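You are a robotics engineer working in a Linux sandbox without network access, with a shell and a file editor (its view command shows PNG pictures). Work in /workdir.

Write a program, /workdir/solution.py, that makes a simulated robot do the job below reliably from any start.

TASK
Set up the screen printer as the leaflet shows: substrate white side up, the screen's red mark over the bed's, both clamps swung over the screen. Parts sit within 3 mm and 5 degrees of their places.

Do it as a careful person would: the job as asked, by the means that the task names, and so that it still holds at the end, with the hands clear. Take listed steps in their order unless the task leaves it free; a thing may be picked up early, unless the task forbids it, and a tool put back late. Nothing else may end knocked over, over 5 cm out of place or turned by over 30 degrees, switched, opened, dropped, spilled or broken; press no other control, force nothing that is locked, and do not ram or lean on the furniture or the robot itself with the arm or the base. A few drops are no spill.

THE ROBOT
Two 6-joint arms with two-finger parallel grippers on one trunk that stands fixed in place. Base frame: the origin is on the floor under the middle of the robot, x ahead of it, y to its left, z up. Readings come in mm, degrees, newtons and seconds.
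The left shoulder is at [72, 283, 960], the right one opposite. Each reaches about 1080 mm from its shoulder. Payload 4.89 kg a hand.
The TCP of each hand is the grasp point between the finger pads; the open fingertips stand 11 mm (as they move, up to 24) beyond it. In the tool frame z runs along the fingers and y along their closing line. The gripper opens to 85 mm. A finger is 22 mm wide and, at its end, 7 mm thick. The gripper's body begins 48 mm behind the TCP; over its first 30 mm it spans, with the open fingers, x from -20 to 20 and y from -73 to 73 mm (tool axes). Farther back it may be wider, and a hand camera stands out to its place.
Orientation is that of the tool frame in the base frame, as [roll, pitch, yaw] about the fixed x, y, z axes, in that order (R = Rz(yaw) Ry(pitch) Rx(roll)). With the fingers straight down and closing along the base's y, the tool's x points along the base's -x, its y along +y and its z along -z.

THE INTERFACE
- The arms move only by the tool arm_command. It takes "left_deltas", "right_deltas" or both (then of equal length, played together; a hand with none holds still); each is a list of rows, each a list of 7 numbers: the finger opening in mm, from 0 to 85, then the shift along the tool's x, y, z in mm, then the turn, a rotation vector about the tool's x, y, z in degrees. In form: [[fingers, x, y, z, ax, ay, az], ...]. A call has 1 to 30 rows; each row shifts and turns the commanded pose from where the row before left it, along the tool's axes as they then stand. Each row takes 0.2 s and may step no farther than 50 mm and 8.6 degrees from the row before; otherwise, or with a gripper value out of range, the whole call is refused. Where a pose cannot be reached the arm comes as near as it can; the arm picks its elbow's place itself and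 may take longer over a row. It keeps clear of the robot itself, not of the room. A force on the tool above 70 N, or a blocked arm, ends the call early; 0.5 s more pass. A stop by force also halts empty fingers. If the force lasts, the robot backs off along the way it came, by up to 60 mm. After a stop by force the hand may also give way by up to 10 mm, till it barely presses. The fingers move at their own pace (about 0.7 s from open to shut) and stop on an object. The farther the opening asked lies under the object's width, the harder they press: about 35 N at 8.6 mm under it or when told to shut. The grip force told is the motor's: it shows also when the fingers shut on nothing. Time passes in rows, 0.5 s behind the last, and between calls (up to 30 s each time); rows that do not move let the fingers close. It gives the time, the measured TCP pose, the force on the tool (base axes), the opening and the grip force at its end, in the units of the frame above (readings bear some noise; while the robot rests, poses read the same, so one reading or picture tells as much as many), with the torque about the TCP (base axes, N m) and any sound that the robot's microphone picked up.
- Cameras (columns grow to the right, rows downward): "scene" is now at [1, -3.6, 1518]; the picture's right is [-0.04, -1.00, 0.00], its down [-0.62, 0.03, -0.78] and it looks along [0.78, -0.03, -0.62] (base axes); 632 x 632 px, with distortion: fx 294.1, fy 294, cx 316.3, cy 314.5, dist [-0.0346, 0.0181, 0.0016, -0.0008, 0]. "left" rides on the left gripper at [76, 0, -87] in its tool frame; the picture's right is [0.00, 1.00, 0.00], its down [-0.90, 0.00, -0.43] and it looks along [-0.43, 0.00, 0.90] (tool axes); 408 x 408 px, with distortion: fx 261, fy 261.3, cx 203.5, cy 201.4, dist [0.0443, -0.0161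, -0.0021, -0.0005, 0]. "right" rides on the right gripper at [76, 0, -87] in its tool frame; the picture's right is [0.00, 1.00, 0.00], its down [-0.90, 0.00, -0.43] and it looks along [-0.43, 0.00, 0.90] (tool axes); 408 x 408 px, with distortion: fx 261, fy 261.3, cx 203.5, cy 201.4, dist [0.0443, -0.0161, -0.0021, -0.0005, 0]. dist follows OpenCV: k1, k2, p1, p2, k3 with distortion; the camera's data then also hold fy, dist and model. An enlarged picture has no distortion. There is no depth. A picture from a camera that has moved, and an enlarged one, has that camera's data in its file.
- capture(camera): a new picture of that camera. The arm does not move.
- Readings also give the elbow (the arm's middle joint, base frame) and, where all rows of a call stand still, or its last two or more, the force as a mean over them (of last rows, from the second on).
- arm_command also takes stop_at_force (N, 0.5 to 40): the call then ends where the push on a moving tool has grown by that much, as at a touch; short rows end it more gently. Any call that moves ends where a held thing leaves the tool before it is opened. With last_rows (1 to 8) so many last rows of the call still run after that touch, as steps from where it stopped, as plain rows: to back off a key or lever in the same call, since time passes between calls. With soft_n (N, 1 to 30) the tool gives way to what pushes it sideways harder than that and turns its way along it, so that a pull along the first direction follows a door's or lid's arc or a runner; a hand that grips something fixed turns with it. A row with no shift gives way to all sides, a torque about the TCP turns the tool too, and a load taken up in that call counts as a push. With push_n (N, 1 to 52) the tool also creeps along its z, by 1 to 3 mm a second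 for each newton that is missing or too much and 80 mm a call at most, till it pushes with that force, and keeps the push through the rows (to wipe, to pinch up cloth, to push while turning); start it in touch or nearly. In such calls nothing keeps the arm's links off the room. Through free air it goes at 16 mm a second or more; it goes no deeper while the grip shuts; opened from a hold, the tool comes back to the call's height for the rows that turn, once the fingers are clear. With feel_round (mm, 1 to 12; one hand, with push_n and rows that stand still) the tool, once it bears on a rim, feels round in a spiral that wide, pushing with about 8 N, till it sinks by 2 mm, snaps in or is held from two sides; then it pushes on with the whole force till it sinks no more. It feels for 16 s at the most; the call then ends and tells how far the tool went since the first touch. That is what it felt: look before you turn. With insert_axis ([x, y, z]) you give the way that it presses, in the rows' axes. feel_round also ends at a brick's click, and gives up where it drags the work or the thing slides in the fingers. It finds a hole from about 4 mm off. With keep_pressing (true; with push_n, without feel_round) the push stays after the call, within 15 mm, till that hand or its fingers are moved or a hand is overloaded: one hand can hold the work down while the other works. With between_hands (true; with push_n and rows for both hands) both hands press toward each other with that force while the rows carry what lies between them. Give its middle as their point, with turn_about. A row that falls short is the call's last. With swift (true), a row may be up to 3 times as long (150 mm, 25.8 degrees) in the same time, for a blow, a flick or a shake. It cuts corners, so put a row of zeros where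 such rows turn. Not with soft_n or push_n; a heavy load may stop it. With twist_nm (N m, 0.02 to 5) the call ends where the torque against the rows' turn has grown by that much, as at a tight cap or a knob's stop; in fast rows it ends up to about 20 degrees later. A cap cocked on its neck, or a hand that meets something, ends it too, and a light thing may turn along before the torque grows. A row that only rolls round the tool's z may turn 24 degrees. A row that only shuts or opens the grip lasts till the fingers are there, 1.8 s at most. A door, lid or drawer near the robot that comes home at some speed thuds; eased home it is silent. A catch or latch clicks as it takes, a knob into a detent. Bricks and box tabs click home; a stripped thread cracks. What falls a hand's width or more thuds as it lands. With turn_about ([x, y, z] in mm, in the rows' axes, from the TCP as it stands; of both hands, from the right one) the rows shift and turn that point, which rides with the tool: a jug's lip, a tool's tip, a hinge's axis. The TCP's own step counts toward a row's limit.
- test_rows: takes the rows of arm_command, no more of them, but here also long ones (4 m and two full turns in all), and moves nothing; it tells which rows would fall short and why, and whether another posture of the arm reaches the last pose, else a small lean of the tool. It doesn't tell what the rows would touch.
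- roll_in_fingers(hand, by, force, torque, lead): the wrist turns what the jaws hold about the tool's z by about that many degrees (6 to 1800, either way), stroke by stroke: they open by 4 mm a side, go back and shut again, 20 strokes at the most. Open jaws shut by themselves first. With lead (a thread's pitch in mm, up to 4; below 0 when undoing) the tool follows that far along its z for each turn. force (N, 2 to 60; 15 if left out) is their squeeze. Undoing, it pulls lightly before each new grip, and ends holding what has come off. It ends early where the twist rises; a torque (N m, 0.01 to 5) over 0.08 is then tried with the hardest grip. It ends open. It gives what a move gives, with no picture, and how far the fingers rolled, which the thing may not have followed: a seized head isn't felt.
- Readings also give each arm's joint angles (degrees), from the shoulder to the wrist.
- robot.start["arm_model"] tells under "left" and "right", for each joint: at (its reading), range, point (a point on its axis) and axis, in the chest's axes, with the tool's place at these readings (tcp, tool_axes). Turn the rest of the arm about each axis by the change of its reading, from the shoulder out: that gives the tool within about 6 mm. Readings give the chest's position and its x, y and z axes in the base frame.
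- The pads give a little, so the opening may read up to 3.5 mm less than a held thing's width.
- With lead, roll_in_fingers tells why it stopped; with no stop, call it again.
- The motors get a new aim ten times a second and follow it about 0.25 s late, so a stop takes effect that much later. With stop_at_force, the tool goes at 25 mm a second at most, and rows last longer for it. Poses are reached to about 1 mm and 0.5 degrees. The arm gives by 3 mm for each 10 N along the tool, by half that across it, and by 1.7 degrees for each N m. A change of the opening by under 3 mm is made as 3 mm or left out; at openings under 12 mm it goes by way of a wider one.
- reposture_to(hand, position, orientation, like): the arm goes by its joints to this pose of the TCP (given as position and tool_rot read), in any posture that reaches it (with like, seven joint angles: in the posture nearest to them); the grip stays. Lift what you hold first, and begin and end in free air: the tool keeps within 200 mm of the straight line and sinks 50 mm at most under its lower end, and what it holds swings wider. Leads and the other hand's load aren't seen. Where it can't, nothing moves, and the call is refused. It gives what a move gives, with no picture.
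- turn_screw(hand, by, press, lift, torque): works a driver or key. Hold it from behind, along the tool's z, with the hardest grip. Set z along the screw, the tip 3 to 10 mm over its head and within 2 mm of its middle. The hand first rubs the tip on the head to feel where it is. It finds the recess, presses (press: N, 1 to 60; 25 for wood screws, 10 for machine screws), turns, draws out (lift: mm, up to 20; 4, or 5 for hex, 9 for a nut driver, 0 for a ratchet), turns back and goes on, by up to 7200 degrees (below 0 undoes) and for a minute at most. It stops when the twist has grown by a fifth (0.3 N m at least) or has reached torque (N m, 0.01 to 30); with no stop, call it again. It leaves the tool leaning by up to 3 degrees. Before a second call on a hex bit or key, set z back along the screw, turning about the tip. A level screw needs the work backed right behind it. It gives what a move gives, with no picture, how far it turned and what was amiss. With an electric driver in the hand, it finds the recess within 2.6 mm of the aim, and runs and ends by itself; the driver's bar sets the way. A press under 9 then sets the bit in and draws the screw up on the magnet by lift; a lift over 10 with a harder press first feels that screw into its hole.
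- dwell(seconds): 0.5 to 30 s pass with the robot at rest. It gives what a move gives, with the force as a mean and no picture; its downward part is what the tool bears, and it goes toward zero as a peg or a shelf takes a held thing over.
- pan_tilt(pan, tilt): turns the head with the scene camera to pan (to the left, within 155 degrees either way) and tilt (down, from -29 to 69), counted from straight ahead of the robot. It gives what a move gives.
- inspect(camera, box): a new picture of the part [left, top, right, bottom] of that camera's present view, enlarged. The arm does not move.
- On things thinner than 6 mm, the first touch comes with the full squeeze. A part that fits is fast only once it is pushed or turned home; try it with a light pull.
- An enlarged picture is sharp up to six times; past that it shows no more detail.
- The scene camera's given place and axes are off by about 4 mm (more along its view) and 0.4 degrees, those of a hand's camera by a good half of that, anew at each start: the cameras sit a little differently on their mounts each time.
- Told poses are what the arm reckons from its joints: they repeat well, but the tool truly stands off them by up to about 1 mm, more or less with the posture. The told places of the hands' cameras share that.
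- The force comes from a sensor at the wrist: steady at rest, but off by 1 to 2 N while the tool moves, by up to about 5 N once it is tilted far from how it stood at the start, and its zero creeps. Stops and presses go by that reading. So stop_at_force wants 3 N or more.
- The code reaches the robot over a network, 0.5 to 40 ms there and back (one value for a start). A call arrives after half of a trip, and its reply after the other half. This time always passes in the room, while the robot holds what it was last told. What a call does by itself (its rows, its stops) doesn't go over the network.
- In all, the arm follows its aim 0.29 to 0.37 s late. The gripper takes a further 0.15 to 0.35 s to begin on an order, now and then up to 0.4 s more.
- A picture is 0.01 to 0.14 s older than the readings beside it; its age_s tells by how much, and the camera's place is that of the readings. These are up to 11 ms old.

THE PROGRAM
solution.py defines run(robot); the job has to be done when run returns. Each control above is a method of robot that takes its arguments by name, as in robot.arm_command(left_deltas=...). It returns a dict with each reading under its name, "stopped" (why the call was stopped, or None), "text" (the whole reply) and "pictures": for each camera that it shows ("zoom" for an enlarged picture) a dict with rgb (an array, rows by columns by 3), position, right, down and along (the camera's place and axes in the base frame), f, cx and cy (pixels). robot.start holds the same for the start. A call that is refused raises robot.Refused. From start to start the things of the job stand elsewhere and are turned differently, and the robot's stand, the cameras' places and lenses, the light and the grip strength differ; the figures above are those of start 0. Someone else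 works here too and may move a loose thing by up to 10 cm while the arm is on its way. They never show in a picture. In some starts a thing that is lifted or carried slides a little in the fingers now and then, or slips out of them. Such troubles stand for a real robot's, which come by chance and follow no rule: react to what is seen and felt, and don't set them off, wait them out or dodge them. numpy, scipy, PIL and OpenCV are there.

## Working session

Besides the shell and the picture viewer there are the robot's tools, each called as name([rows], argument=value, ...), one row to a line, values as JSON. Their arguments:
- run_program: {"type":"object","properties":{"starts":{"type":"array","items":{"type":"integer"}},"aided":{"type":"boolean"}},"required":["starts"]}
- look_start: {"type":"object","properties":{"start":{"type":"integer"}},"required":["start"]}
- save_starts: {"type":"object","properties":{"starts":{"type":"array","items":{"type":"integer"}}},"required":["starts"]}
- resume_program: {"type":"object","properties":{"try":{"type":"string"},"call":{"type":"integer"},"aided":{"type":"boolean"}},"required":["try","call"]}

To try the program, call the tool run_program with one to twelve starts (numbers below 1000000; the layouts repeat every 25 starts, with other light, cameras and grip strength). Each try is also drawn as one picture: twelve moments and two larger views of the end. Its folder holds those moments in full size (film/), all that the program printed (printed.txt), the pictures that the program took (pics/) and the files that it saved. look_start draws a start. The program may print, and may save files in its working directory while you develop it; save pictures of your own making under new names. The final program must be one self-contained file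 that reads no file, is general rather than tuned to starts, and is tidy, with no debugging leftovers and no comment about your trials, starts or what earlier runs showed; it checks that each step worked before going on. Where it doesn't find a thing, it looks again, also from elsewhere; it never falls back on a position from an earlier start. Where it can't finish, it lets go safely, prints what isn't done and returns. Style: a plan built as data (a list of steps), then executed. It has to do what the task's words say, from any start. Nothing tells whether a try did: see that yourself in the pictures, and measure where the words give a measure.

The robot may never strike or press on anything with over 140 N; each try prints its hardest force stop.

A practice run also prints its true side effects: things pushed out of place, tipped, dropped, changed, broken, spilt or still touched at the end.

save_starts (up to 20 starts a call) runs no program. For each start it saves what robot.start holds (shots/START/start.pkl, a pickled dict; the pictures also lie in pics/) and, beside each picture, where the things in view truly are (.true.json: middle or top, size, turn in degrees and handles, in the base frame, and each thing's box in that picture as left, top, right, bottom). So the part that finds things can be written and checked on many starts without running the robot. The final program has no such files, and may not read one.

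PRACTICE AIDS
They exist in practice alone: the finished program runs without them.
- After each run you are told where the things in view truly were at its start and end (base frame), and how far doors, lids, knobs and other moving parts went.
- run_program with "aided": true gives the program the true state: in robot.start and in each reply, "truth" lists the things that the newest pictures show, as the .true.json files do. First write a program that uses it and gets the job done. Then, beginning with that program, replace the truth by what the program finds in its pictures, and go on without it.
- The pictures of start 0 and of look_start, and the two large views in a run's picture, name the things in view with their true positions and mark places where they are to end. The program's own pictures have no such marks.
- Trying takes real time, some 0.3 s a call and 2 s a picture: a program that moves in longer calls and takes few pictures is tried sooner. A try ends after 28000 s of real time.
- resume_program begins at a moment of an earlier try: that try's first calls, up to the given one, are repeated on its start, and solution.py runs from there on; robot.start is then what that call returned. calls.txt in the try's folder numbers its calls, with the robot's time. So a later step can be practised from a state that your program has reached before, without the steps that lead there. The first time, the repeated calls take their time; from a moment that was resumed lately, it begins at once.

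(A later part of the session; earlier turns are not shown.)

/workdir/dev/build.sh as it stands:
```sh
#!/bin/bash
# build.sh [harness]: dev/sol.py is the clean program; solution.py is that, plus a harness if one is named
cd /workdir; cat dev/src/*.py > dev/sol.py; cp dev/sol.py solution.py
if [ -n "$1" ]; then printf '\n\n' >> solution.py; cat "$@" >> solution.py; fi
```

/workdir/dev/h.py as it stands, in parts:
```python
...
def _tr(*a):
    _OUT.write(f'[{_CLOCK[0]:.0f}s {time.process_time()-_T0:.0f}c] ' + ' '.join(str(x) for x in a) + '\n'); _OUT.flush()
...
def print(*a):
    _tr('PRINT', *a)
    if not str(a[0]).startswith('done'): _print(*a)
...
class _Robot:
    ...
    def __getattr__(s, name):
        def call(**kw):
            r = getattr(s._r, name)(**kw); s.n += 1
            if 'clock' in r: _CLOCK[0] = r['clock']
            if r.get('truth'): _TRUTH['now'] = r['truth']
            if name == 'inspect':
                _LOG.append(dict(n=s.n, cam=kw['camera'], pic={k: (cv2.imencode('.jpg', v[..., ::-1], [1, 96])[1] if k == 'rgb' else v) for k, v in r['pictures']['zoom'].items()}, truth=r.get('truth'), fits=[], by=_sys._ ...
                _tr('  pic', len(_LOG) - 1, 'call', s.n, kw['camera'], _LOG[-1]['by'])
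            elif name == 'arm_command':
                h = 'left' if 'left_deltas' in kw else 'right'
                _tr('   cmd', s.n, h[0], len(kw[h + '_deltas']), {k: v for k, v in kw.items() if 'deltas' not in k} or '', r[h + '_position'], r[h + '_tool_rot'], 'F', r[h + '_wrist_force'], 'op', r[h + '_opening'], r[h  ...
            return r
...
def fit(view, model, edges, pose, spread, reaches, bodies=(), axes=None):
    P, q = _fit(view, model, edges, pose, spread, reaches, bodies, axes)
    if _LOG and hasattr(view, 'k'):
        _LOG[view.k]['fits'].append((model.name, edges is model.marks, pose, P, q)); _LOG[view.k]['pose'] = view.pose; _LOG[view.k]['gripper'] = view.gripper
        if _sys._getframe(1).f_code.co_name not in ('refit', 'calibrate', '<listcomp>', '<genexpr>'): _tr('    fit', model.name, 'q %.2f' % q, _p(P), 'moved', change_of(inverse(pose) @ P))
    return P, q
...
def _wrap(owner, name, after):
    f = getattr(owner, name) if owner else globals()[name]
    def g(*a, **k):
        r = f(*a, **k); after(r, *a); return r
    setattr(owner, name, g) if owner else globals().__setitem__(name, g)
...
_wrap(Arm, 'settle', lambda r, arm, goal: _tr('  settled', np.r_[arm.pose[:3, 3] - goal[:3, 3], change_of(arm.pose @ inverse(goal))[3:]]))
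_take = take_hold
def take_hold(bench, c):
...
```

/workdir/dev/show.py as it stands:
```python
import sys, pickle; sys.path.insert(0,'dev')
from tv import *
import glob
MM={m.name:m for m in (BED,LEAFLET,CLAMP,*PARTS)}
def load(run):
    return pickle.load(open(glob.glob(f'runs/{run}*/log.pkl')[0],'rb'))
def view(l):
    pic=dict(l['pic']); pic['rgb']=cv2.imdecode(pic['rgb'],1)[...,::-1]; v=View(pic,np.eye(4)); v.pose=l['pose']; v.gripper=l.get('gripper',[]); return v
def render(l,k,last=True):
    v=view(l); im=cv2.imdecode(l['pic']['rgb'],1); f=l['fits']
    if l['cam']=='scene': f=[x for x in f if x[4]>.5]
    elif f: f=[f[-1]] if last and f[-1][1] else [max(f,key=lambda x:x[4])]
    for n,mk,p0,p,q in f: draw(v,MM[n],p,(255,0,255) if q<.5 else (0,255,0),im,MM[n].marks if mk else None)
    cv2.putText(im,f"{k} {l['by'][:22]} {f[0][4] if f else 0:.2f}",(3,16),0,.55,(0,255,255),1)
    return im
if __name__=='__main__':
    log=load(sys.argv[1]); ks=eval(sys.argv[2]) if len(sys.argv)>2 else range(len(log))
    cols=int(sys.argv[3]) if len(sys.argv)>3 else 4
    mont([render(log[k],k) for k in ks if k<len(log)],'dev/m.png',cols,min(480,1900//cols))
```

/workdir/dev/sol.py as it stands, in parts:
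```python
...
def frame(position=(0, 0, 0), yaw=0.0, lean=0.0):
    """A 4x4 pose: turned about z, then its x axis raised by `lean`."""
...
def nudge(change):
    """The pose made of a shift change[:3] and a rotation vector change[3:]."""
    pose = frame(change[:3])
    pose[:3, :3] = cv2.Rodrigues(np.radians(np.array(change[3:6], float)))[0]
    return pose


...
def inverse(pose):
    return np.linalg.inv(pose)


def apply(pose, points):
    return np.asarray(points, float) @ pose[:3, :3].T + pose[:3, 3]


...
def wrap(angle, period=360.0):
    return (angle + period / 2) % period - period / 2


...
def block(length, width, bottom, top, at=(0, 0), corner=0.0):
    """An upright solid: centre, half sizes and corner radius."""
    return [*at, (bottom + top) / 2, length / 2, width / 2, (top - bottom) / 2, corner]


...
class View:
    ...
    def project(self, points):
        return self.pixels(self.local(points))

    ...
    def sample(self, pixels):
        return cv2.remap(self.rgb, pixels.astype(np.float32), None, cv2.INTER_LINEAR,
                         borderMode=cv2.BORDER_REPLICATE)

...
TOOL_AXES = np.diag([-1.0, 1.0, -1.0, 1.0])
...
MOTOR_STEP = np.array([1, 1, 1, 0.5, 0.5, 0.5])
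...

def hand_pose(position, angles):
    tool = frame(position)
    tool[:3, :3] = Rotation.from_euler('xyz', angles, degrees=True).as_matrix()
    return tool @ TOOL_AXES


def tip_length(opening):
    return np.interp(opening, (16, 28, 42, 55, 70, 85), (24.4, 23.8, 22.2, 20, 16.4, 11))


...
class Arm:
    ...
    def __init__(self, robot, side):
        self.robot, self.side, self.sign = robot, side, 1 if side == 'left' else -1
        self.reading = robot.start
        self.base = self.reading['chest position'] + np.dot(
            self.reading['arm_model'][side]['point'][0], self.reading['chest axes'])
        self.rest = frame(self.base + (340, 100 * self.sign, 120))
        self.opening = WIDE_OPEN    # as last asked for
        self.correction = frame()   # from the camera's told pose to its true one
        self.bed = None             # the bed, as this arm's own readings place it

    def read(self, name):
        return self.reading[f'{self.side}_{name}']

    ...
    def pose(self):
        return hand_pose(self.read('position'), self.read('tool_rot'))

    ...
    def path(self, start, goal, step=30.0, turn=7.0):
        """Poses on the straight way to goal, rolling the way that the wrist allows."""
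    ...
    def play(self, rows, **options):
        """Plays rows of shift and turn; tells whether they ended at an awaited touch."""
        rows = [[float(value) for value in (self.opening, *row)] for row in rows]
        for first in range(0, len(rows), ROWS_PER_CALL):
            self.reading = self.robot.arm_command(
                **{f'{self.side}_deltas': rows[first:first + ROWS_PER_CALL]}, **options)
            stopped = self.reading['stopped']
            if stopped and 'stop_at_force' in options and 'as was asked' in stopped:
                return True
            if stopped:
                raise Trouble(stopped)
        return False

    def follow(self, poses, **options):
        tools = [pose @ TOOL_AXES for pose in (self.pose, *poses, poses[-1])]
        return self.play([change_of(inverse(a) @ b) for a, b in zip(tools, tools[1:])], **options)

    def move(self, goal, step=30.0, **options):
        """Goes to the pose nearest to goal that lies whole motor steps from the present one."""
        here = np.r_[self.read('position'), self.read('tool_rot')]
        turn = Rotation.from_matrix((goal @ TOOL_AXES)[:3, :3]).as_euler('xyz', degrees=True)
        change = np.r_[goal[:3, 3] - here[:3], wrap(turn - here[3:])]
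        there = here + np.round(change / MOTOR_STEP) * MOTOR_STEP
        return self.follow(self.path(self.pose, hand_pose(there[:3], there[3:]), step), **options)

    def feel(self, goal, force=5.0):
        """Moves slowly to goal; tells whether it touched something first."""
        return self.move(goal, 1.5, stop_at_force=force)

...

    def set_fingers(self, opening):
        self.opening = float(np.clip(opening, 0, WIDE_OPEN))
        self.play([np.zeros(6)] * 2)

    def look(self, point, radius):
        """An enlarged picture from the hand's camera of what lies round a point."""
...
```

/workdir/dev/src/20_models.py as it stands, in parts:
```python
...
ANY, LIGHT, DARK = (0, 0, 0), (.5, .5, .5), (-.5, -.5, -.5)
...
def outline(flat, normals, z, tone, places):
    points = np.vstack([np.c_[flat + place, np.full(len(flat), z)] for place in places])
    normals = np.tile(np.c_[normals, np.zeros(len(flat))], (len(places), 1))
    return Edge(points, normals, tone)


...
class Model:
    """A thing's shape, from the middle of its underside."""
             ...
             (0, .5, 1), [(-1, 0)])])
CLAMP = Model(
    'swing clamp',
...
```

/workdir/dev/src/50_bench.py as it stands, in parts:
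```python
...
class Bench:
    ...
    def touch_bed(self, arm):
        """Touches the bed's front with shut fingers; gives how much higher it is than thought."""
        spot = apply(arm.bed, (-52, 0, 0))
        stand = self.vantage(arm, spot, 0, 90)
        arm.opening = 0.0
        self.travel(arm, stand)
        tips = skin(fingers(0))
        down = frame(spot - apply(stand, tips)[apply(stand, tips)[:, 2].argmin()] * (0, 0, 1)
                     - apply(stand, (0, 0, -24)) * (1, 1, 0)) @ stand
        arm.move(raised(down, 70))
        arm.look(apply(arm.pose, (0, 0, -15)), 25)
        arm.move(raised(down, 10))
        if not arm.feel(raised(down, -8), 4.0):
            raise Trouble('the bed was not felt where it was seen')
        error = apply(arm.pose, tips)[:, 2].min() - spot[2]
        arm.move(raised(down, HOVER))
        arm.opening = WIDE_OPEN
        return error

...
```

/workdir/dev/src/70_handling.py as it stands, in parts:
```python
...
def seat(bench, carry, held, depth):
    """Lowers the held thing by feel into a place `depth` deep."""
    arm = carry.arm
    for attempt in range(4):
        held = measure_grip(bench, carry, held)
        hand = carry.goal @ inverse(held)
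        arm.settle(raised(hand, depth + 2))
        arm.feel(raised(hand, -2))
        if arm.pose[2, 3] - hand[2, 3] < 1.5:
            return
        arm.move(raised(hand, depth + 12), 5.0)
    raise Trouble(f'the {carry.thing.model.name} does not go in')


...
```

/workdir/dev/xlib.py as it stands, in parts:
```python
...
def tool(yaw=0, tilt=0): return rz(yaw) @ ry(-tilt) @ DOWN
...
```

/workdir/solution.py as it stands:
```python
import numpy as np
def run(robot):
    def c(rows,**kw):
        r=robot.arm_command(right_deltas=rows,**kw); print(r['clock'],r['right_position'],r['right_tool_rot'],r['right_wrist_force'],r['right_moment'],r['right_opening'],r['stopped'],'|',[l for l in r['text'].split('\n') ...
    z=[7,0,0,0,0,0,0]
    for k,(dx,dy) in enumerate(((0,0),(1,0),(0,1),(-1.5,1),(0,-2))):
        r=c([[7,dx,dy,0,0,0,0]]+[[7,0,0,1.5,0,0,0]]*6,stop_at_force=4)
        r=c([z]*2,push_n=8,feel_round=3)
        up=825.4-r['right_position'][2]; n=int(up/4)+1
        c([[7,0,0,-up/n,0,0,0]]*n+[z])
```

```bash
cd /workdir && cat > dev/t3.py <<'E'
from show import *
np.set_printoptions(precision=2)
log=load('010')
for k,corr in ((4,[-0.62,0.62,-2.12,-0.03,0.28,-0.02]),(8,[0.69,-4.52,1.59,0.19,0.09,-0.05])):
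    v=view(log[k]); H=v.gripper[0][0]; v.pose=v.told@nudge(corr); v.gripper=[]
    ys=np.arange(-10,10,.05)
    for z in (-21,-10,0,10):
        c=v.sample(v.project(apply(H,[(-11,y,z) for y in ys]))[None])[0].mean(1); g=np.abs(np.gradient(c))
        pk=[round(ys[i],2) for i in range(3,len(ys)-3) if g[i]==g[max(0,i-12):i+12].max() and g[i]>.5]
        print(k,z,pk)
    zs=np.arange(-30,20,.05); c=v.sample(v.project(apply(H,[(-11,4+(1.2 if k==8 else -.6),z) for z in zs]))[None])[0].mean(1); g=np.abs(np.gradient(c))
    print([round(zs[i],2) for i in range(3,len(zs)-3) if g[i]==g[max(0,i-20):i+20].max() and g[i]>.4])
E
python dev/t3.py | sed 's/np.float64//g'
```

```text
Traceback (most recent call last):
  File "/workdir/dev/t3.py", line 5, in <module>
    v=view(log[k]); H=v.gripper[0][0]; v.pose=v.told@nudge(corr); v.gripper=[]
                      ~~~~~~~~~^^^
IndexError: list index out of range
```

```bash
cd /workdir && sed -i 's/H=v.gripper\[0\]\[0\];/H=v.told@inverse(HAND_CAMERA)@inverse(nudge([0.04,-0.77,-1.64,-0.04,0.11,-0.09] if k==4 else [-1.48,0.59,0.33,-0.06,0.05,-0.07]));/' dev/t3.py; python dev/t3.py | sed 's/np.float64//g'
```

```text
4 -21 [(-9.75), (-7.6), (-6.1), (-5.35), (-2.8), (-1.3), (0.2), (1.6), (2.6), (4.0), (5.25), (8.05), (9.3)]
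4 -10 [(-9.75), (-8.35), (-7.45), (-6.15), (-5.1), (-3.85), (-2.7), (-1.4), (0.2), (1.15), (2.4), (5.25), (6.5), (7.2), (8.0)]
4 0 [(-9.2), (-8.05), (-6.15), (-4.95), (-3.95), (-3.3), (-1.4), (0.2), (3.1), (5.25), (6.85), (7.95), (8.9), (9.55)]
4 10 [(-8.85), (-6.2), (-4.8), (-3.95), (-2.55), (-1.4), (0.2), (1.55), (2.2), (3.2), (5.2), (6.25), (7.65), (9.5)]
[(-26.9), (-24.6), (-21.95), (-19.15), (-16.15), (-10.8), (-7.95), (-6.55), (-3.3), (-2.05), (-0.8), (0.5), (3.35), (4.8), (7.85), (12.0), (13.1), (14.75), (17.65)]
8 -21 [(-9.5), (-8.8), (-7.65), (-6.4), (-4.85), (-3.55), (-0.9), (0.2), (1.85), (4.7), (5.7), (6.7), (7.55), (9.3)]
8 -10 [(-9.55), (-7.6), (-4.85), (-3.25), (-2.45), (-1.75), (-0.7), (0.3), (1.8), (2.85), (4.35), (5.0), (6.75), (8.0), (8.9)]
8 0 [(-9.1), (-7.55), (-4.9), (-3.3), (-2.55), (-1.6), (0.3), (1.9), (4.75), (6.75), (9.35)]
8 10 [(-9.25), (-7.95), (-7.0), (-4.85), (-3.45), (-2.4), (-1.15), (0.3), (1.85), (3.3), (4.55), (6.8), (7.95)]
[(-28.7), (-26.0), (-23.85), (-19.3), (-2.4), (0.7), (1.8), (3.65), (5.85), (7.0), (8.8), (10.85), (13.65), (14.75), (17.85)]
```

```bash
cd /workdir && python - <<'E'
p='dev/src/20_models.py'; s=open(p).read()
s=s.replace("CLAMP = Model(","""SHUT_FINGERS = Model(
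    'shut fingers',
    [block(22, 11.5, -24, 12)],
    [outline(np.array([(-11, -5.75), (-11, 5.75)]), [(0, -1), (0, 1)], z, ANY, [(0, 0)])
     for z in range(-22, 10, 2)])
CLAMP = Model(""",1)
open(p,'w').write(s)

p='dev/src/40_arm.py'; s=open(p).read()
a=s.index("def hand_pose("); b=s.index("def tip_length")
s=s[:a]+'''def tool_pose(position, angles):
    pose = frame(position)
    pose[:3, :3] = Rotation.from_euler('xyz', angles, degrees=True).as_matrix()
    return pose


'''+s[b:]
s=s.replace("        self.bed = None             # the bed,","        self.to_tool = TOOL_AXES    # from the fingers' true middle to the told tool\n        self.bed = None             # the bed,")
s=s.replace("return hand_pose(self.read('position'), self.read('tool_rot'))","return tool_pose(self.read('position'), self.read('tool_rot')) @ inverse(self.to_tool)")
s=s.replace("tools = [pose @ TOOL_AXES for pose","tools = [pose @ self.to_tool for pose")
a=s.index("        here = np.r_"); b=s.index("    def feel(")
s=s[:a]+'''        here, tool = np.r_[self.read('position'), self.read('tool_rot')], goal @ self.to_tool
        angles = Rotation.from_matrix(tool[:3, :3]).as_euler('xyz', degrees=True)
        change = np.r_[tool[:3, 3] - here[:3], wrap(angles - here[3:])]
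        there = here + np.round(change / MOTOR_STEP) * MOTOR_STEP
        goal = tool_pose(there[:3], there[3:]) @ inverse(self.to_tool)
        return self.follow(self.path(self.pose, goal, step), **options)

'''+s[b:]
s=s.replace('''            if stopped and 'stop_at_force' in options and 'as was asked' in stopped:
                return True
''','''            if stopped and ('as was asked' in stopped or 'feel_round' in options):
                return True
''')
s=s.replace('''    def set_fingers(''','''    def feel_round(self, width):
        """Lets the held thing search for its hole, pressing straight down."""
        down = -(self.pose @ self.to_tool)[2, :3]
        self.play([np.zeros(6)] * 2, push_n=8.0, feel_round=width, insert_axis=down.tolist())

    def set_fingers(''')
open(p,'w').write(s)

p='dev/src/50_bench.py'; s=open(p).read()
s=s.replace('''        arm.look(apply(arm.pose, (0, 0, -15)), 25)
''','''        arm.find_fingers()
''')
open(p,'w').write(s)
p='dev/src/40_arm.py'; s=open(p).read()
s=s.rstrip('\n')+'''

    def find_fingers(self):
        """Measures how far the shut fingers stand to the side of the told tool."""
        view = self.look(apply(self.pose, (0, 0, -8)), 25)
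        view.gripper = []
        pose, quality = fit(view, SHUT_FINGERS, SHUT_FINGERS.edges, self.pose,
                            (0, 5, 0, 0, 0, 0), (3, 1.5, 0.7))
        if quality > 0.5:
            self.to_tool = inverse(pose) @ self.pose @ self.to_tool


'''
open(p,'w').write(s)

p='dev/src/70_handling.py'; s=open(p).read()
s=s.replace('''        if arm.pose[2, 3] - hand[2, 3] < 1.5:
            return
''','''        if arm.pose[2, 3] - hand[2, 3] > 1.8:
            arm.feel_round(2.5 + attempt)
        if arm.pose[2, 3] - hand[2, 3] <= 1.8:
            return
''')
open(p,'w').write(s)
p='dev/h.py'; s=open(p).read()
s=s.replace("r['stopped'] or '', [l","(r['stopped'] or '').split('; the commanded')[0].replace('the force on the tool changed by as much as was asked', 'TOUCH'), [l").replace("if 'sound' in l or 'heard' in l or 'felt' in l]","if not l.startswith(('left', 'right', 'chest', 'head', 'clock', 'stopped'))]")
s=s.replace("_take = take_hold","_wrap(None, 'seat', lambda r, b, c, held, d: _tr('SEATED', c.thing.model.name))\n_take = take_hold")
open(p,'w').write(s)
E
dev/build.sh dev/h.py
```

```text
(no output)
```

run_program(starts=[5])

```text
start 5: the program ran to its end; ended at 529 s after 279 calls; force stops 0; side effects: none; picture: runs/012_start5/film.png
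truly, at the start (base frame, mm): vacuum nest middle [970.0, -267.0, 746.0], turned -135.0 degrees; blank substrate middle [648.0, -123.0, 745.0], turned -143.0 degrees; spacer middle [674.0, -49.0, 751.0], turned -17.0 degrees; spacer middle [765.0, 170.0, 751.0], turned 24.0 degrees; spacer middle [716.0, 176.0, 751.0], turned 119.0 degrees; spacer middle [612.0, 146.0, 751.0], turned 18.0 degrees; printing screen middle [877.0, 223.0, 747.0], turned -72.0 degrees; squeegee middle [616.0, -239.0, 756.0], turned 121.0 degrees; paste pot middle [814.0, -162.0, 758.0], turned 13.0 degrees; left swing clamp middle [776.0, 92.0, 803.0], turned to 0.0 degrees (shut 0.0, open 90.0); right swing clamp middle [776.0, -92.0, 803.0], turned to 0.0 degrees (shut 0.0, open 90.0); red probe middle [649.0, -384.0, 749.0], turned 0.0 degrees; red probe middle [649.0, -426.0, 749.0], turned 0.0 degrees
truly, at the end (base frame, mm): spacer middle [839.0, -62.0, 767.0], turned -21.0 degrees; spacer middle [731.0, -62.0, 767.0], turned 40.0 degrees; spacer middle [731.0, 62.0, 767.0], turned 150.0 degrees; spacer middle [840.0, 62.0, 767.0], turned 20.0 degrees; printing screen middle [785.0, -1.0, 785.0], turned -90.0 degrees; squeegee middle [879.0, 19.0, 772.0], turned 90.0 degrees; paste pot middle [873.0, -92.0, 774.0], turned 42.0 degrees; red probe middle [649.0, -510.0, 749.0], turned 0.0 degrees; red probe middle [649.0, -468.0, 749.0], turned 0.0 degrees; thumb nut middle [660.0, -572.0, 747.0], turned -90.0 degrees; red probe middle [649.0, -426.0, 749.0], turned 0.0 degrees; red probe middle [649.0, -384.0, 749.0], turned 0.0 degrees; needle guard middle [660.0, -660.0, 753.0], turned -90.0 degrees
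truly, parts that move: left swing clamp turns from 0 (shut) to 90 (open) degrees: 0 at the start, 0 to 90 on the way, 90 at the end; right swing clamp turns from 0 (shut) to 90 (open) degrees: 0 at the start, 0 to 89.8 on the way, 89.8 at the end
sim 529s cpu 74s pics 78
```

View /workdir/runs/012_start5/film.png

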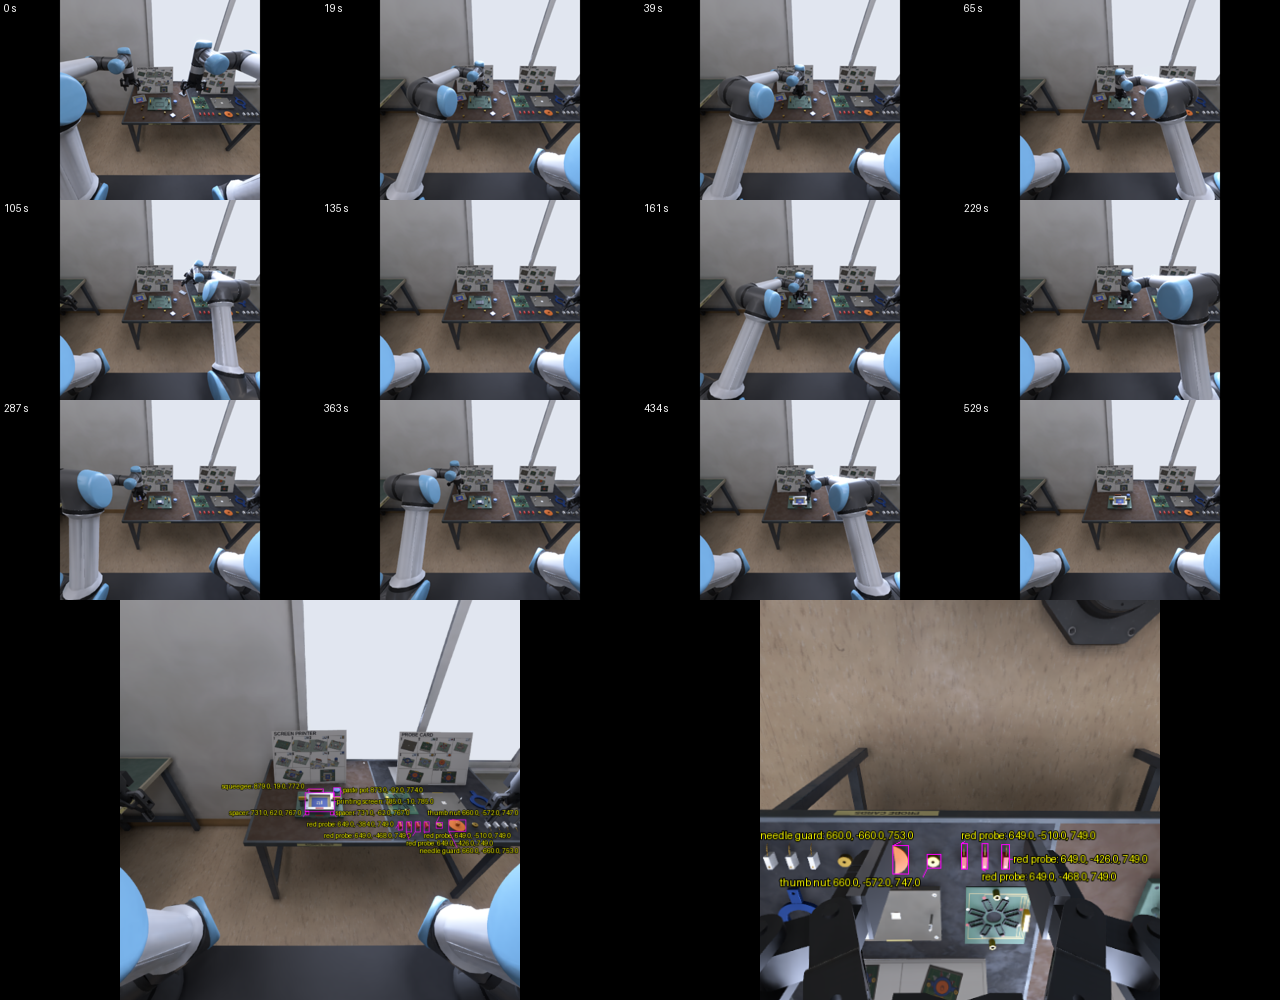

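```bash
cd /workdir && cp dev/sol.py dev/good_v1.py; grep 'feel_round\|TAKE\|settled\|PRINT' runs/012_start5/trace.txt | cut -c1-230;  awk '/TAKE screen/{f=1} f' runs/012_start5/trace.txt | cut -c1-170 | sed -n '10,62p'
```

```text
[78s 39c] TAKE vacuum nest right w 54 cost 6.7 from [ 962.58 -266.83  765.76    0.    -22.     44.92] to [783.33  -2.32 782.33   0.11 -21.9   89.72]
[124s 39c]   settled [-0.01  0.31  0.43 -0.02 -0.09 -0.09]
[131s 40c] PRINT done: nest in the bed's frame
[136s 40c] TAKE substrate left w 42 cost 0.4 from [ 648.52 -122.23  765.14    0.      0.    -53.23] to [784.17  -1.1  790.44   0.04   0.16  -0.16]
[158s 41c]   settled [-0.59 -0.35 -0.46 -0.02  0.22 -0.03]
[164s 41c] PRINT done: substrate in the nest
[169s 51c] TAKE spacer left w 16 cost 7.7 from [613.26 144.97 771.17   0.     0.   -15.  ] to [838.33  60.76 786.53  -0.     0.17 -15.16]
[202s 52c]   settled [ 0.2   0.02 -0.36 -0.16 -0.03  0.16]
[213s 52c] PRINT done: spacer on pin 1
[218s 60c] TAKE spacer right w 16 cost 7.6 from [673.68 -48.84 771.34   0.     0.    15.  ] to [837.04 -63.09 787.92  -0.07   0.13  14.72]
[246s 60c]   settled [ 0.14  0.84 -0.07 -0.06 -0.19  0.08]
[269s 60c]    cmd 123 r 2 {'push_n': 8.0, 'feel_round': 2.5, 'insert_axis': [-0.0069812602979615525, -1.2240642527361345e-16, 0.999975630705395]} [838.2, -62.9, 786.2] [-180.0, -1.0, -165.5] F [3.3, -1.4, 7.6] op 15.1 19.1  ['the 
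[274s 60c] PRINT done: spacer on pin 2
[278s 65c] TAKE spacer left w 16 cost 6.3 from [716.7  174.19 771.17   0.     0.   -15.  ] to [730.33  61.05 786.84   0.08   0.15  14.84]
[304s 65c]   settled [ 0.24  0.25 -0.62  0.04  0.04  0.06]
[314s 66c] PRINT done: spacer on pin 3
[318s 68c] TAKE spacer left w 16 cost 6.3 from [764.71 167.4  771.17   0.     0.   -45.  ] to [729.99 -62.95 786.75  -0.04   0.16 -30.16]
[344s 69c]   settled [ 0.03  0.44  0.29 -0.18 -0.39 -0.14]
[355s 69c] PRINT done: spacer on pin 4
[359s 69c] TAKE screen left w 16 cost 1.3 from [824.89 202.39 767.17   0.     0.   -71.95] to [730.21  -0.96 804.8   -0.16   0.04 -90.16]
[382s 70c]   settled [-0.04 -0.43  0.22 -0.12 -0.21  0.06]
[390s 70c] PRINT done: screen on the pins
[390s 70c] TAKE swing clamp left w 8 cost 1.2 from [776.2   91.09 826.25  -0.03   0.13  -0.22] to [784.17  83.06 826.23   0.13   0.03  89.78]
[412s 70c] PRINT done: left clamp over the screen
[412s 70c] TAKE swing clamp right w 8 cost 1.2 from [775.49 -92.91 826.34  -0.03   0.13  -0.22] to [783.52 -84.94 826.32  -0.13  -0.03 -90.22]
[439s 71c] PRINT done: right clamp over the screen
[443s 72c] TAKE squeegee left w 80 cost 16.0 from [ 614.17 -237.39  762.15    0.    -15.     30.28] to [877.26  18.66 777.2    0.04 -14.84  -0.16]
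[469s 72c]   settled [ 0.66  0.42  0.16 -0.02  0.13  0.13]
[474s 72c]    cmd 247 l 2 {'push_n': 8.0, 'feel_round': 2.5, 'insert_axis': [0.2789911060392293, 1.1752751549742868e-16, 0.9602936856769431]} [875.7, 19.1, 777.4] [-179.9, 16.0, 179.9] F [-0.6, 0.6, 1.5] op 79.9 20.7 stopped in ro
[478s 73c] PRINT done: squeegee in its slot
[483s 73c] TAKE paste pot right w 38 cost 2.5 from [ 809.65 -159.93  782.9     0.     -8.    -30.  ] to [869.22 -93.23 799.48  -0.1   -7.89  -0.28]
[505s 74c]   settled [-0.43  0.09 -0.04  0.05  0.14 -0.22]
[518s 74c]    cmd 272 r 2 {'push_n': 8.0, 'feel_round': 2.5, 'insert_axis': [0.1443562010009732, -0.005181121241822283, 0.9895122248942883]} [871.2, -93.1, 798.1] [-179.8, 9.2, 178.8] F [0.1, 0.2, 0.6] op 37.1 24.6 stopped in row 
[522s 74c] PRINT done: paste pot in its ring
[370s 70c]    cmd 185 l 3 {'stop_at_force': 5.0} [825.4, 204.8, 766.2] [-179.9, 0.0, 108.4] F [0.2, 0.0, 0.9] op 29.5 0.1  
[371s 70c]    cmd 186 l 2  [825.3, 204.8, 766.2] [-179.9, 0.0, 108.4] F [-0.2, -0.2, 0.8] op 15.8 20.2  
[371s 70c]   pic 55 call 187 left zoom<look
[371s 70c]     fit screen q 0.92 [876.11 221.8  738.12   0.09   0.16  18.37] moved [-0.04 -0.05  0.04  0.12  0.06 -0.02]
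[371s 70c]   held [-0.07  0.11  0.47 -0.06  0.1  -0.03]
[373s 70c]    cmd 188 l 9  [825.9, 204.8, 870.8] [-179.8, 0.0, 108.4] F [0.0, 0.0, -1.4] op 15.8 20.1  
[376s 70c]    cmd 189 l 11  [729.4, -1.8, 908.4] [-179.9, -0.2, 89.9] F [0.1, 0.5, -1.5] op 15.8 20.3  
[378s 70c]    cmd 190 l 7  [730.9, -0.5, 829.2] [179.8, 0.3, 89.9] F [0.1, 0.4, -1.5] op 15.8 20.7  
[378s 70c]   pic 56 call 191 left zoom<look
[378s 70c]     fit screen q 0.92 [784.49  -0.36 801.36  -0.18  -0.05  -0.1 ] moved [-0.13  0.29 -0.04  0.03  0.09  0.04]
[378s 70c]   held [-0.31  0.03  0.52 -0.15  0.12  0.  ]
[380s 70c]    cmd 192 l 4 {'stop_at_force': 8.0} [730.8, -1.7, 823.3] [179.8, 0.2, 89.9] F [-0.3, 0.4, -0.9] op 15.8 20.2  
[381s 70c]    cmd 193 l 2 {'stop_at_force': 8.0} [730.7, -1.5, 821.1] [179.8, 0.3, 89.9] F [-0.6, 0.6, -0.9] op 15.8 20.4  
[382s 70c]    cmd 194 l 2 {'stop_at_force': 8.0} [730.6, -1.7, 819.5] [179.8, 0.2, 89.9] F [0.2, 0.5, -1.0] op 15.8 20.2  
[382s 70c]   settled [-0.04 -0.43  0.22 -0.12 -0.21  0.06]
[385s 70c]    cmd 195 l 13 {'stop_at_force': 5.0} [731.0, -1.4, 804.4] [179.8, 0.2, 89.9] F [-0.2, -0.1, 2.9] op 15.8 19.5  
[385s 70c] SEATED screen
[387s 70c]    cmd 196 l 2  [730.8, -1.4, 804.4] [179.8, 0.2, 89.9] F [-0.3, 0.2, 0.5] op 30.2 0.1  
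[389s 70c]    cmd 197 l 6  [731.0, -1.4, 827.6] [179.8, 0.2, 89.9] F [-0.1, 0.4, 0.0] op 30.2 0.0  
[390s 70c]    cmd 198 l 4  [730.7, -1.3, 907.4] [179.8, 0.2, 89.9] F [0.0, 0.4, 0.2] op 30.2 0.0  
[390s 70c]   pic 57 call 199 left zoom<look
[390s 70c]     fit screen q 1.00 [784.6   -1.2  776.1    0.14   0.06  -0.09] moved [-0.02  0.02 -0.14  0.14  0.06  0.02]
[390s 70c] PRINT done: screen on the pins
[390s 70c] TAKE swing clamp left w 8 cost 1.2 from [776.2   91.09 826.25  -0.03   0.13  -0.22] to [784.17  83.06 826.23   0.13   0.03  89.78]
[394s 70c]    cmd 200 l 14  [777.1, 92.1, 930.5] [-179.6, -0.1, 179.5] F [-0.1, -0.1, 0.4] op 21.6 0.0  
[394s 70c]   pic 58 call 201 left zoom<look
[394s 70c]     fit swing clamp q 0.90 [783.53  91.26 755.     0.    -0.05  -0.58] moved [ 0.02 -0.03  0.17  0.   -0.05 -0.23]
[396s 70c]    cmd 202 l 4  [774.9, 91.9, 852.6] [179.8, -0.1, 179.5] F [-0.3, 0.3, 0.8] op 21.6 0.0  
[396s 70c]   pic 59 call 203 left zoom<look
[396s 70c]     fit swing clamp q 0.96 [783.    90.77 755.22   0.    -0.05  -0.58] moved [-0.07  0.01  0.22  0.   -0.05 -0.14]
[397s 70c]    cmd 204 l 2  [775.1, 90.9, 846.8] [179.8, -0.1, 179.5] F [-0.5, 0.2, 0.6] op 21.6 0.0  
[399s 70c]    cmd 205 l 8 {'stop_at_force': 5.0} [775.1, 90.8, 828.1] [179.8, -0.1, 179.5] F [0.1, 0.0, 0.7] op 21.6 0.0  
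[400s 70c]    cmd 206 l 2 {'stop_at_force': 5.0} [775.0, 91.9, 827.1] [179.8, -0.1, 179.5] F [0.0, 0.0, 0.9] op 21.6 0.0  
[401s 70c]    cmd 207 l 2  [774.9, 91.6, 827.1] [179.9, -0.1, 179.8] F [-0.1, -1.5, 0.7] op 7.9 24.5  
[407s 70c]    cmd 208 l 27  [784.6, 81.6, 827.0] [179.8, 0.0, -90.0] F [2.3, -0.4, 0.7] op 7.9 24.9  ['heard: click']
[409s 70c]    cmd 209 l 2  [784.6, 81.6, 827.1] [179.8, 0.0, -90.0] F [-0.5, 0.6, 0.3] op 22.0 0.0  
[410s 70c]    cmd 210 l 6  [785.0, 81.7, 852.8] [179.8, 0.0, -90.0] F [0.1, 0.3, 0.2] op 22.0 0.1  
[412s 70c]    cmd 211 l 4  [784.6, 81.6, 932.6] [179.8, 0.0, -90.0] F [-0.2, 0.4, 0.6] op 22.0 0.0  
[412s 70c]   pic 60 call 212 left zoom<look
[412s 70c]     fit swing clamp q 0.71 [784.09  90.14 754.45  -0.    -0.04  89.98] moved [-0.12  0.11  0.14 -0.   -0.04  0.02]
[412s 70c] PRINT done: left clamp over the screen
[412s 70c] TAKE swing clamp right w 8 cost 1.2 from [775.49 -92.91 826.34  -0.03   0.13  -0.22] to [783.52 -84.94 826.32  -0.13  -0.03 -90.22]
[416s 70c]    cmd 213 l 17  [399.5, 518.8, 1081.1] [179.7, 0.0, -179.9] F [-0.4, 0.1, 0.0] op 21.6 0.0  
[420s 71c]    cmd 214 r 16  [774.2, -94.3, 930.7] [179.9, -0.1, 179.8] F [0.2, 0.0, 0.6] op 21.6 0.0  
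[420s 71c]   pic 61 call 215 right zoom<look
[420s 71c]     fit swing clamp q 0.73 [783.96 -92.9  754.85   0.     0.06   0.14] moved [ 0.   -0.03 -0.07  0.    0.06  0.38]
[422s 71c]    cmd 216 r 4  [776.4, -93.9, 853.2] [179.9, -0.2, -179.6] F [-0.4, 0.1, 0.8] op 21.6 0.1  
[422s 71c]   pic 62 call 217 right zoom<look
[422s 71c]     fit swing clamp q 0.87 [784.79 -92.34 754.77  -0.     0.08  -0.02] moved [-0.09  0.02 -0.09 -0.    0.08  0.33]
[423s 71c]    cmd 218 r 2  [776.5, -93.8, 846.0] [179.9, -0.2, 179.8] F [-0.4, -0.3, 0.0] op 21.6 0.1  
[425s 71c]    cmd 219 r 8 {'stop_at_force': 5.0} [776.4, -93.7, 827.7] [179.9, -0.2, 179.9] F [-0.4, 0.7, 0.7] op 21.6 0.1  
[426s 71c]    cmd 220 r 3 {'stop_at_force': 5.0} [776.4, -93.8, 825.8] [179.9, -0.2, 179.9] F [-0.3, 0.2, 0.6] op 21.6 0.1  
[428s 71c]    cmd 221 r 2  [776.4, -93.1, 825.6] [179.8, -0.2, 179.9] F [-0.8, 2.7, 0.4] op 7.9 24.9  
```

```bash
cd /workdir && ls dev dev/src runs && cat dev/build.sh && cat dev/h.py
```

```text
dev:
ba.py
build.sh
c6.npy
crop.py
cs.pkl
e1.py
e2.py
e3.py
e4.py
good_v1.py
h.py
m.png
m2.png
m3.png
meas.py
meas2.py
meas3.py
mont.py
mounts.py
ov.py
ov0.png
ov1.png
paint.py
plan0.py
show.py
sol.py
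src
t1.py
t2.py
t3.py
th.py
tl.py
tv.py
xlib.py

dev/src:
10_geometry.py
20_models.py
30_vision.py
40_arm.py
50_bench.py
60_planner.py
70_handling.py
80_job.py

runs:
002_start0
003_start1
004_start6
005_start6
006_start0
006_start1
006_start2
006_start3
006_start4
006_start5
007_start5
008_start5
009_start5
010_start5
011_start5
012_start5
#!/bin/bash
# build.sh [harness]: dev/sol.py is the clean program; solution.py is that, plus a harness if one is named
cd /workdir; cat dev/src/*.py > dev/sol.py; cp dev/sol.py solution.py
if [ -n "$1" ]; then printf '\n\n' >> solution.py; cat "$@" >> solution.py; fi
# ---- dev harness (never part of the final program)
import pickle, time, traceback, sys as _sys
np.set_printoptions(precision=2, suppress=True, linewidth=220)
_LOG = []; _OUT = open('trace.txt', 'w'); _T0 = time.process_time(); _CLOCK = [0]; _TRUTH = {}
def _tr(*a):
    _OUT.write(f'[{_CLOCK[0]:.0f}s {time.process_time()-_T0:.0f}c] ' + ' '.join(str(x) for x in a) + '\n'); _OUT.flush()
_print = print
def print(*a):
    _tr('PRINT', *a)
    if not str(a[0]).startswith('done'): _print(*a)
def _p(P): return np.r_[P[:3, 3], change_of(frame(yaw=-heading(P)) @ P)[3:5], heading(P)]
class _Robot:
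    def __init__(s, r): s._r = r; s.start = r.start; s.Refused = r.Refused; s.n = 0
    def __getattr__(s, name):
        def call(**kw):
            r = getattr(s._r, name)(**kw); s.n += 1
            if 'clock' in r: _CLOCK[0] = r['clock']
            if r.get('truth'): _TRUTH['now'] = r['truth']
            if name == 'inspect':
                _LOG.append(dict(n=s.n, cam=kw['camera'], pic={k: (cv2.imencode('.jpg', v[..., ::-1], [1, 96])[1] if k == 'rgb' else v) for k, v in r['pictures']['zoom'].items()}, truth=r.get('truth'), fits=[], by=_sys._getframe(2).f_code.co_name + '<' + _sys._getframe(3).f_code.co_name))
                _tr('  pic', len(_LOG) - 1, 'call', s.n, kw['camera'], _LOG[-1]['by'])
            elif name == 'arm_command':
                h = 'left' if 'left_deltas' in kw else 'right'
                _tr('   cmd', s.n, h[0], len(kw[h + '_deltas']), {k: v for k, v in kw.items() if 'deltas' not in k} or '', r[h + '_position'], r[h + '_tool_rot'], 'F', r[h + '_wrist_force'], 'op', r[h + '_opening'], r[h + '_gripper_force'], (r['stopped'] or '').split('; the commanded')[0].replace('the force on the tool changed by as much as was asked', 'TOUCH'), [l for l in r['text'].split('\n') if not l.startswith(('left', 'right', 'chest', 'head', 'clock', 'stopped'))] or '')
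            return r
        return call
_fit = fit
def fit(view, model, edges, pose, spread, reaches, bodies=(), axes=None):
    P, q = _fit(view, model, edges, pose, spread, reaches, bodies, axes)
    if _LOG and hasattr(view, 'k'):
        _LOG[view.k]['fits'].append((model.name, edges is model.marks, pose, P, q)); _LOG[view.k]['pose'] = view.pose; _LOG[view.k]['gripper'] = view.gripper
        if _sys._getframe(1).f_code.co_name not in ('refit', 'calibrate', '<listcomp>', '<genexpr>'): _tr('    fit', model.name, 'q %.2f' % q, _p(P), 'moved', change_of(inverse(pose) @ P))
    return P, q
_zoom = zoom
def zoom(*a):
    v = _zoom(*a); v.k = len(_LOG) - 1; _LOG[-1]['pose'] = v.pose; return v
def _wrap(owner, name, after):
    f = getattr(owner, name) if owner else globals()[name]
    def g(*a, **k):
        r = f(*a, **k); after(r, *a); return r
    setattr(owner, name, g) if owner else globals().__setitem__(name, g)
_wrap(Bench, 'calibrate', lambda r, b, arm: _tr('CAL', arm.side, change_of(arm.correction), 'bed', _p(arm.bed)))
_wrap(Bench, 'touch_bed', lambda r, b, arm: _tr('touch', r, _p(arm.bed)))
_wrap(Bench, 'survey', lambda r, b, *a: _tr('SURVEY', [(t.model.name[-6:], *[int(round(x)) for x in _p(t.pose)[[0, 1, 2, 5]]]) for t in b.loose]))
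_wrap(Arm, 'settle', lambda r, arm, goal: _tr('  settled', np.r_[arm.pose[:3, 3] - goal[:3, 3], change_of(arm.pose @ inverse(goal))[3:]]))
_wrap(None, 'seat', lambda r, b, c, held, d: _tr('SEATED', c.thing.model.name))
_take = take_hold
def take_hold(bench, c):
    _tr('TAKE', c.thing.model.name, c.arm.side, 'w', c.hold.width, 'cost %.1f' % c.cost, 'from', _p(c.thing.pose @ c.grasp), 'to', _p(c.goal @ c.grasp)); return _take(bench, c)
_wrap(None, 'measure_grip', lambda r, b, c, held, *a: _tr('  held', change_of(r @ c.grasp)))
_run = run
def run(robot):
    try: _run(_Robot(robot))
    except Exception: _print(traceback.format_exc()[-900:]); _tr(traceback.format_exc())
    finally:
        _print(f'sim {_CLOCK[0]:.0f}s cpu {time.process_time()-_T0:.0f}s pics {len(_LOG)}'); pickle.dump(_LOG, open('log.pkl', 'wb'))
```

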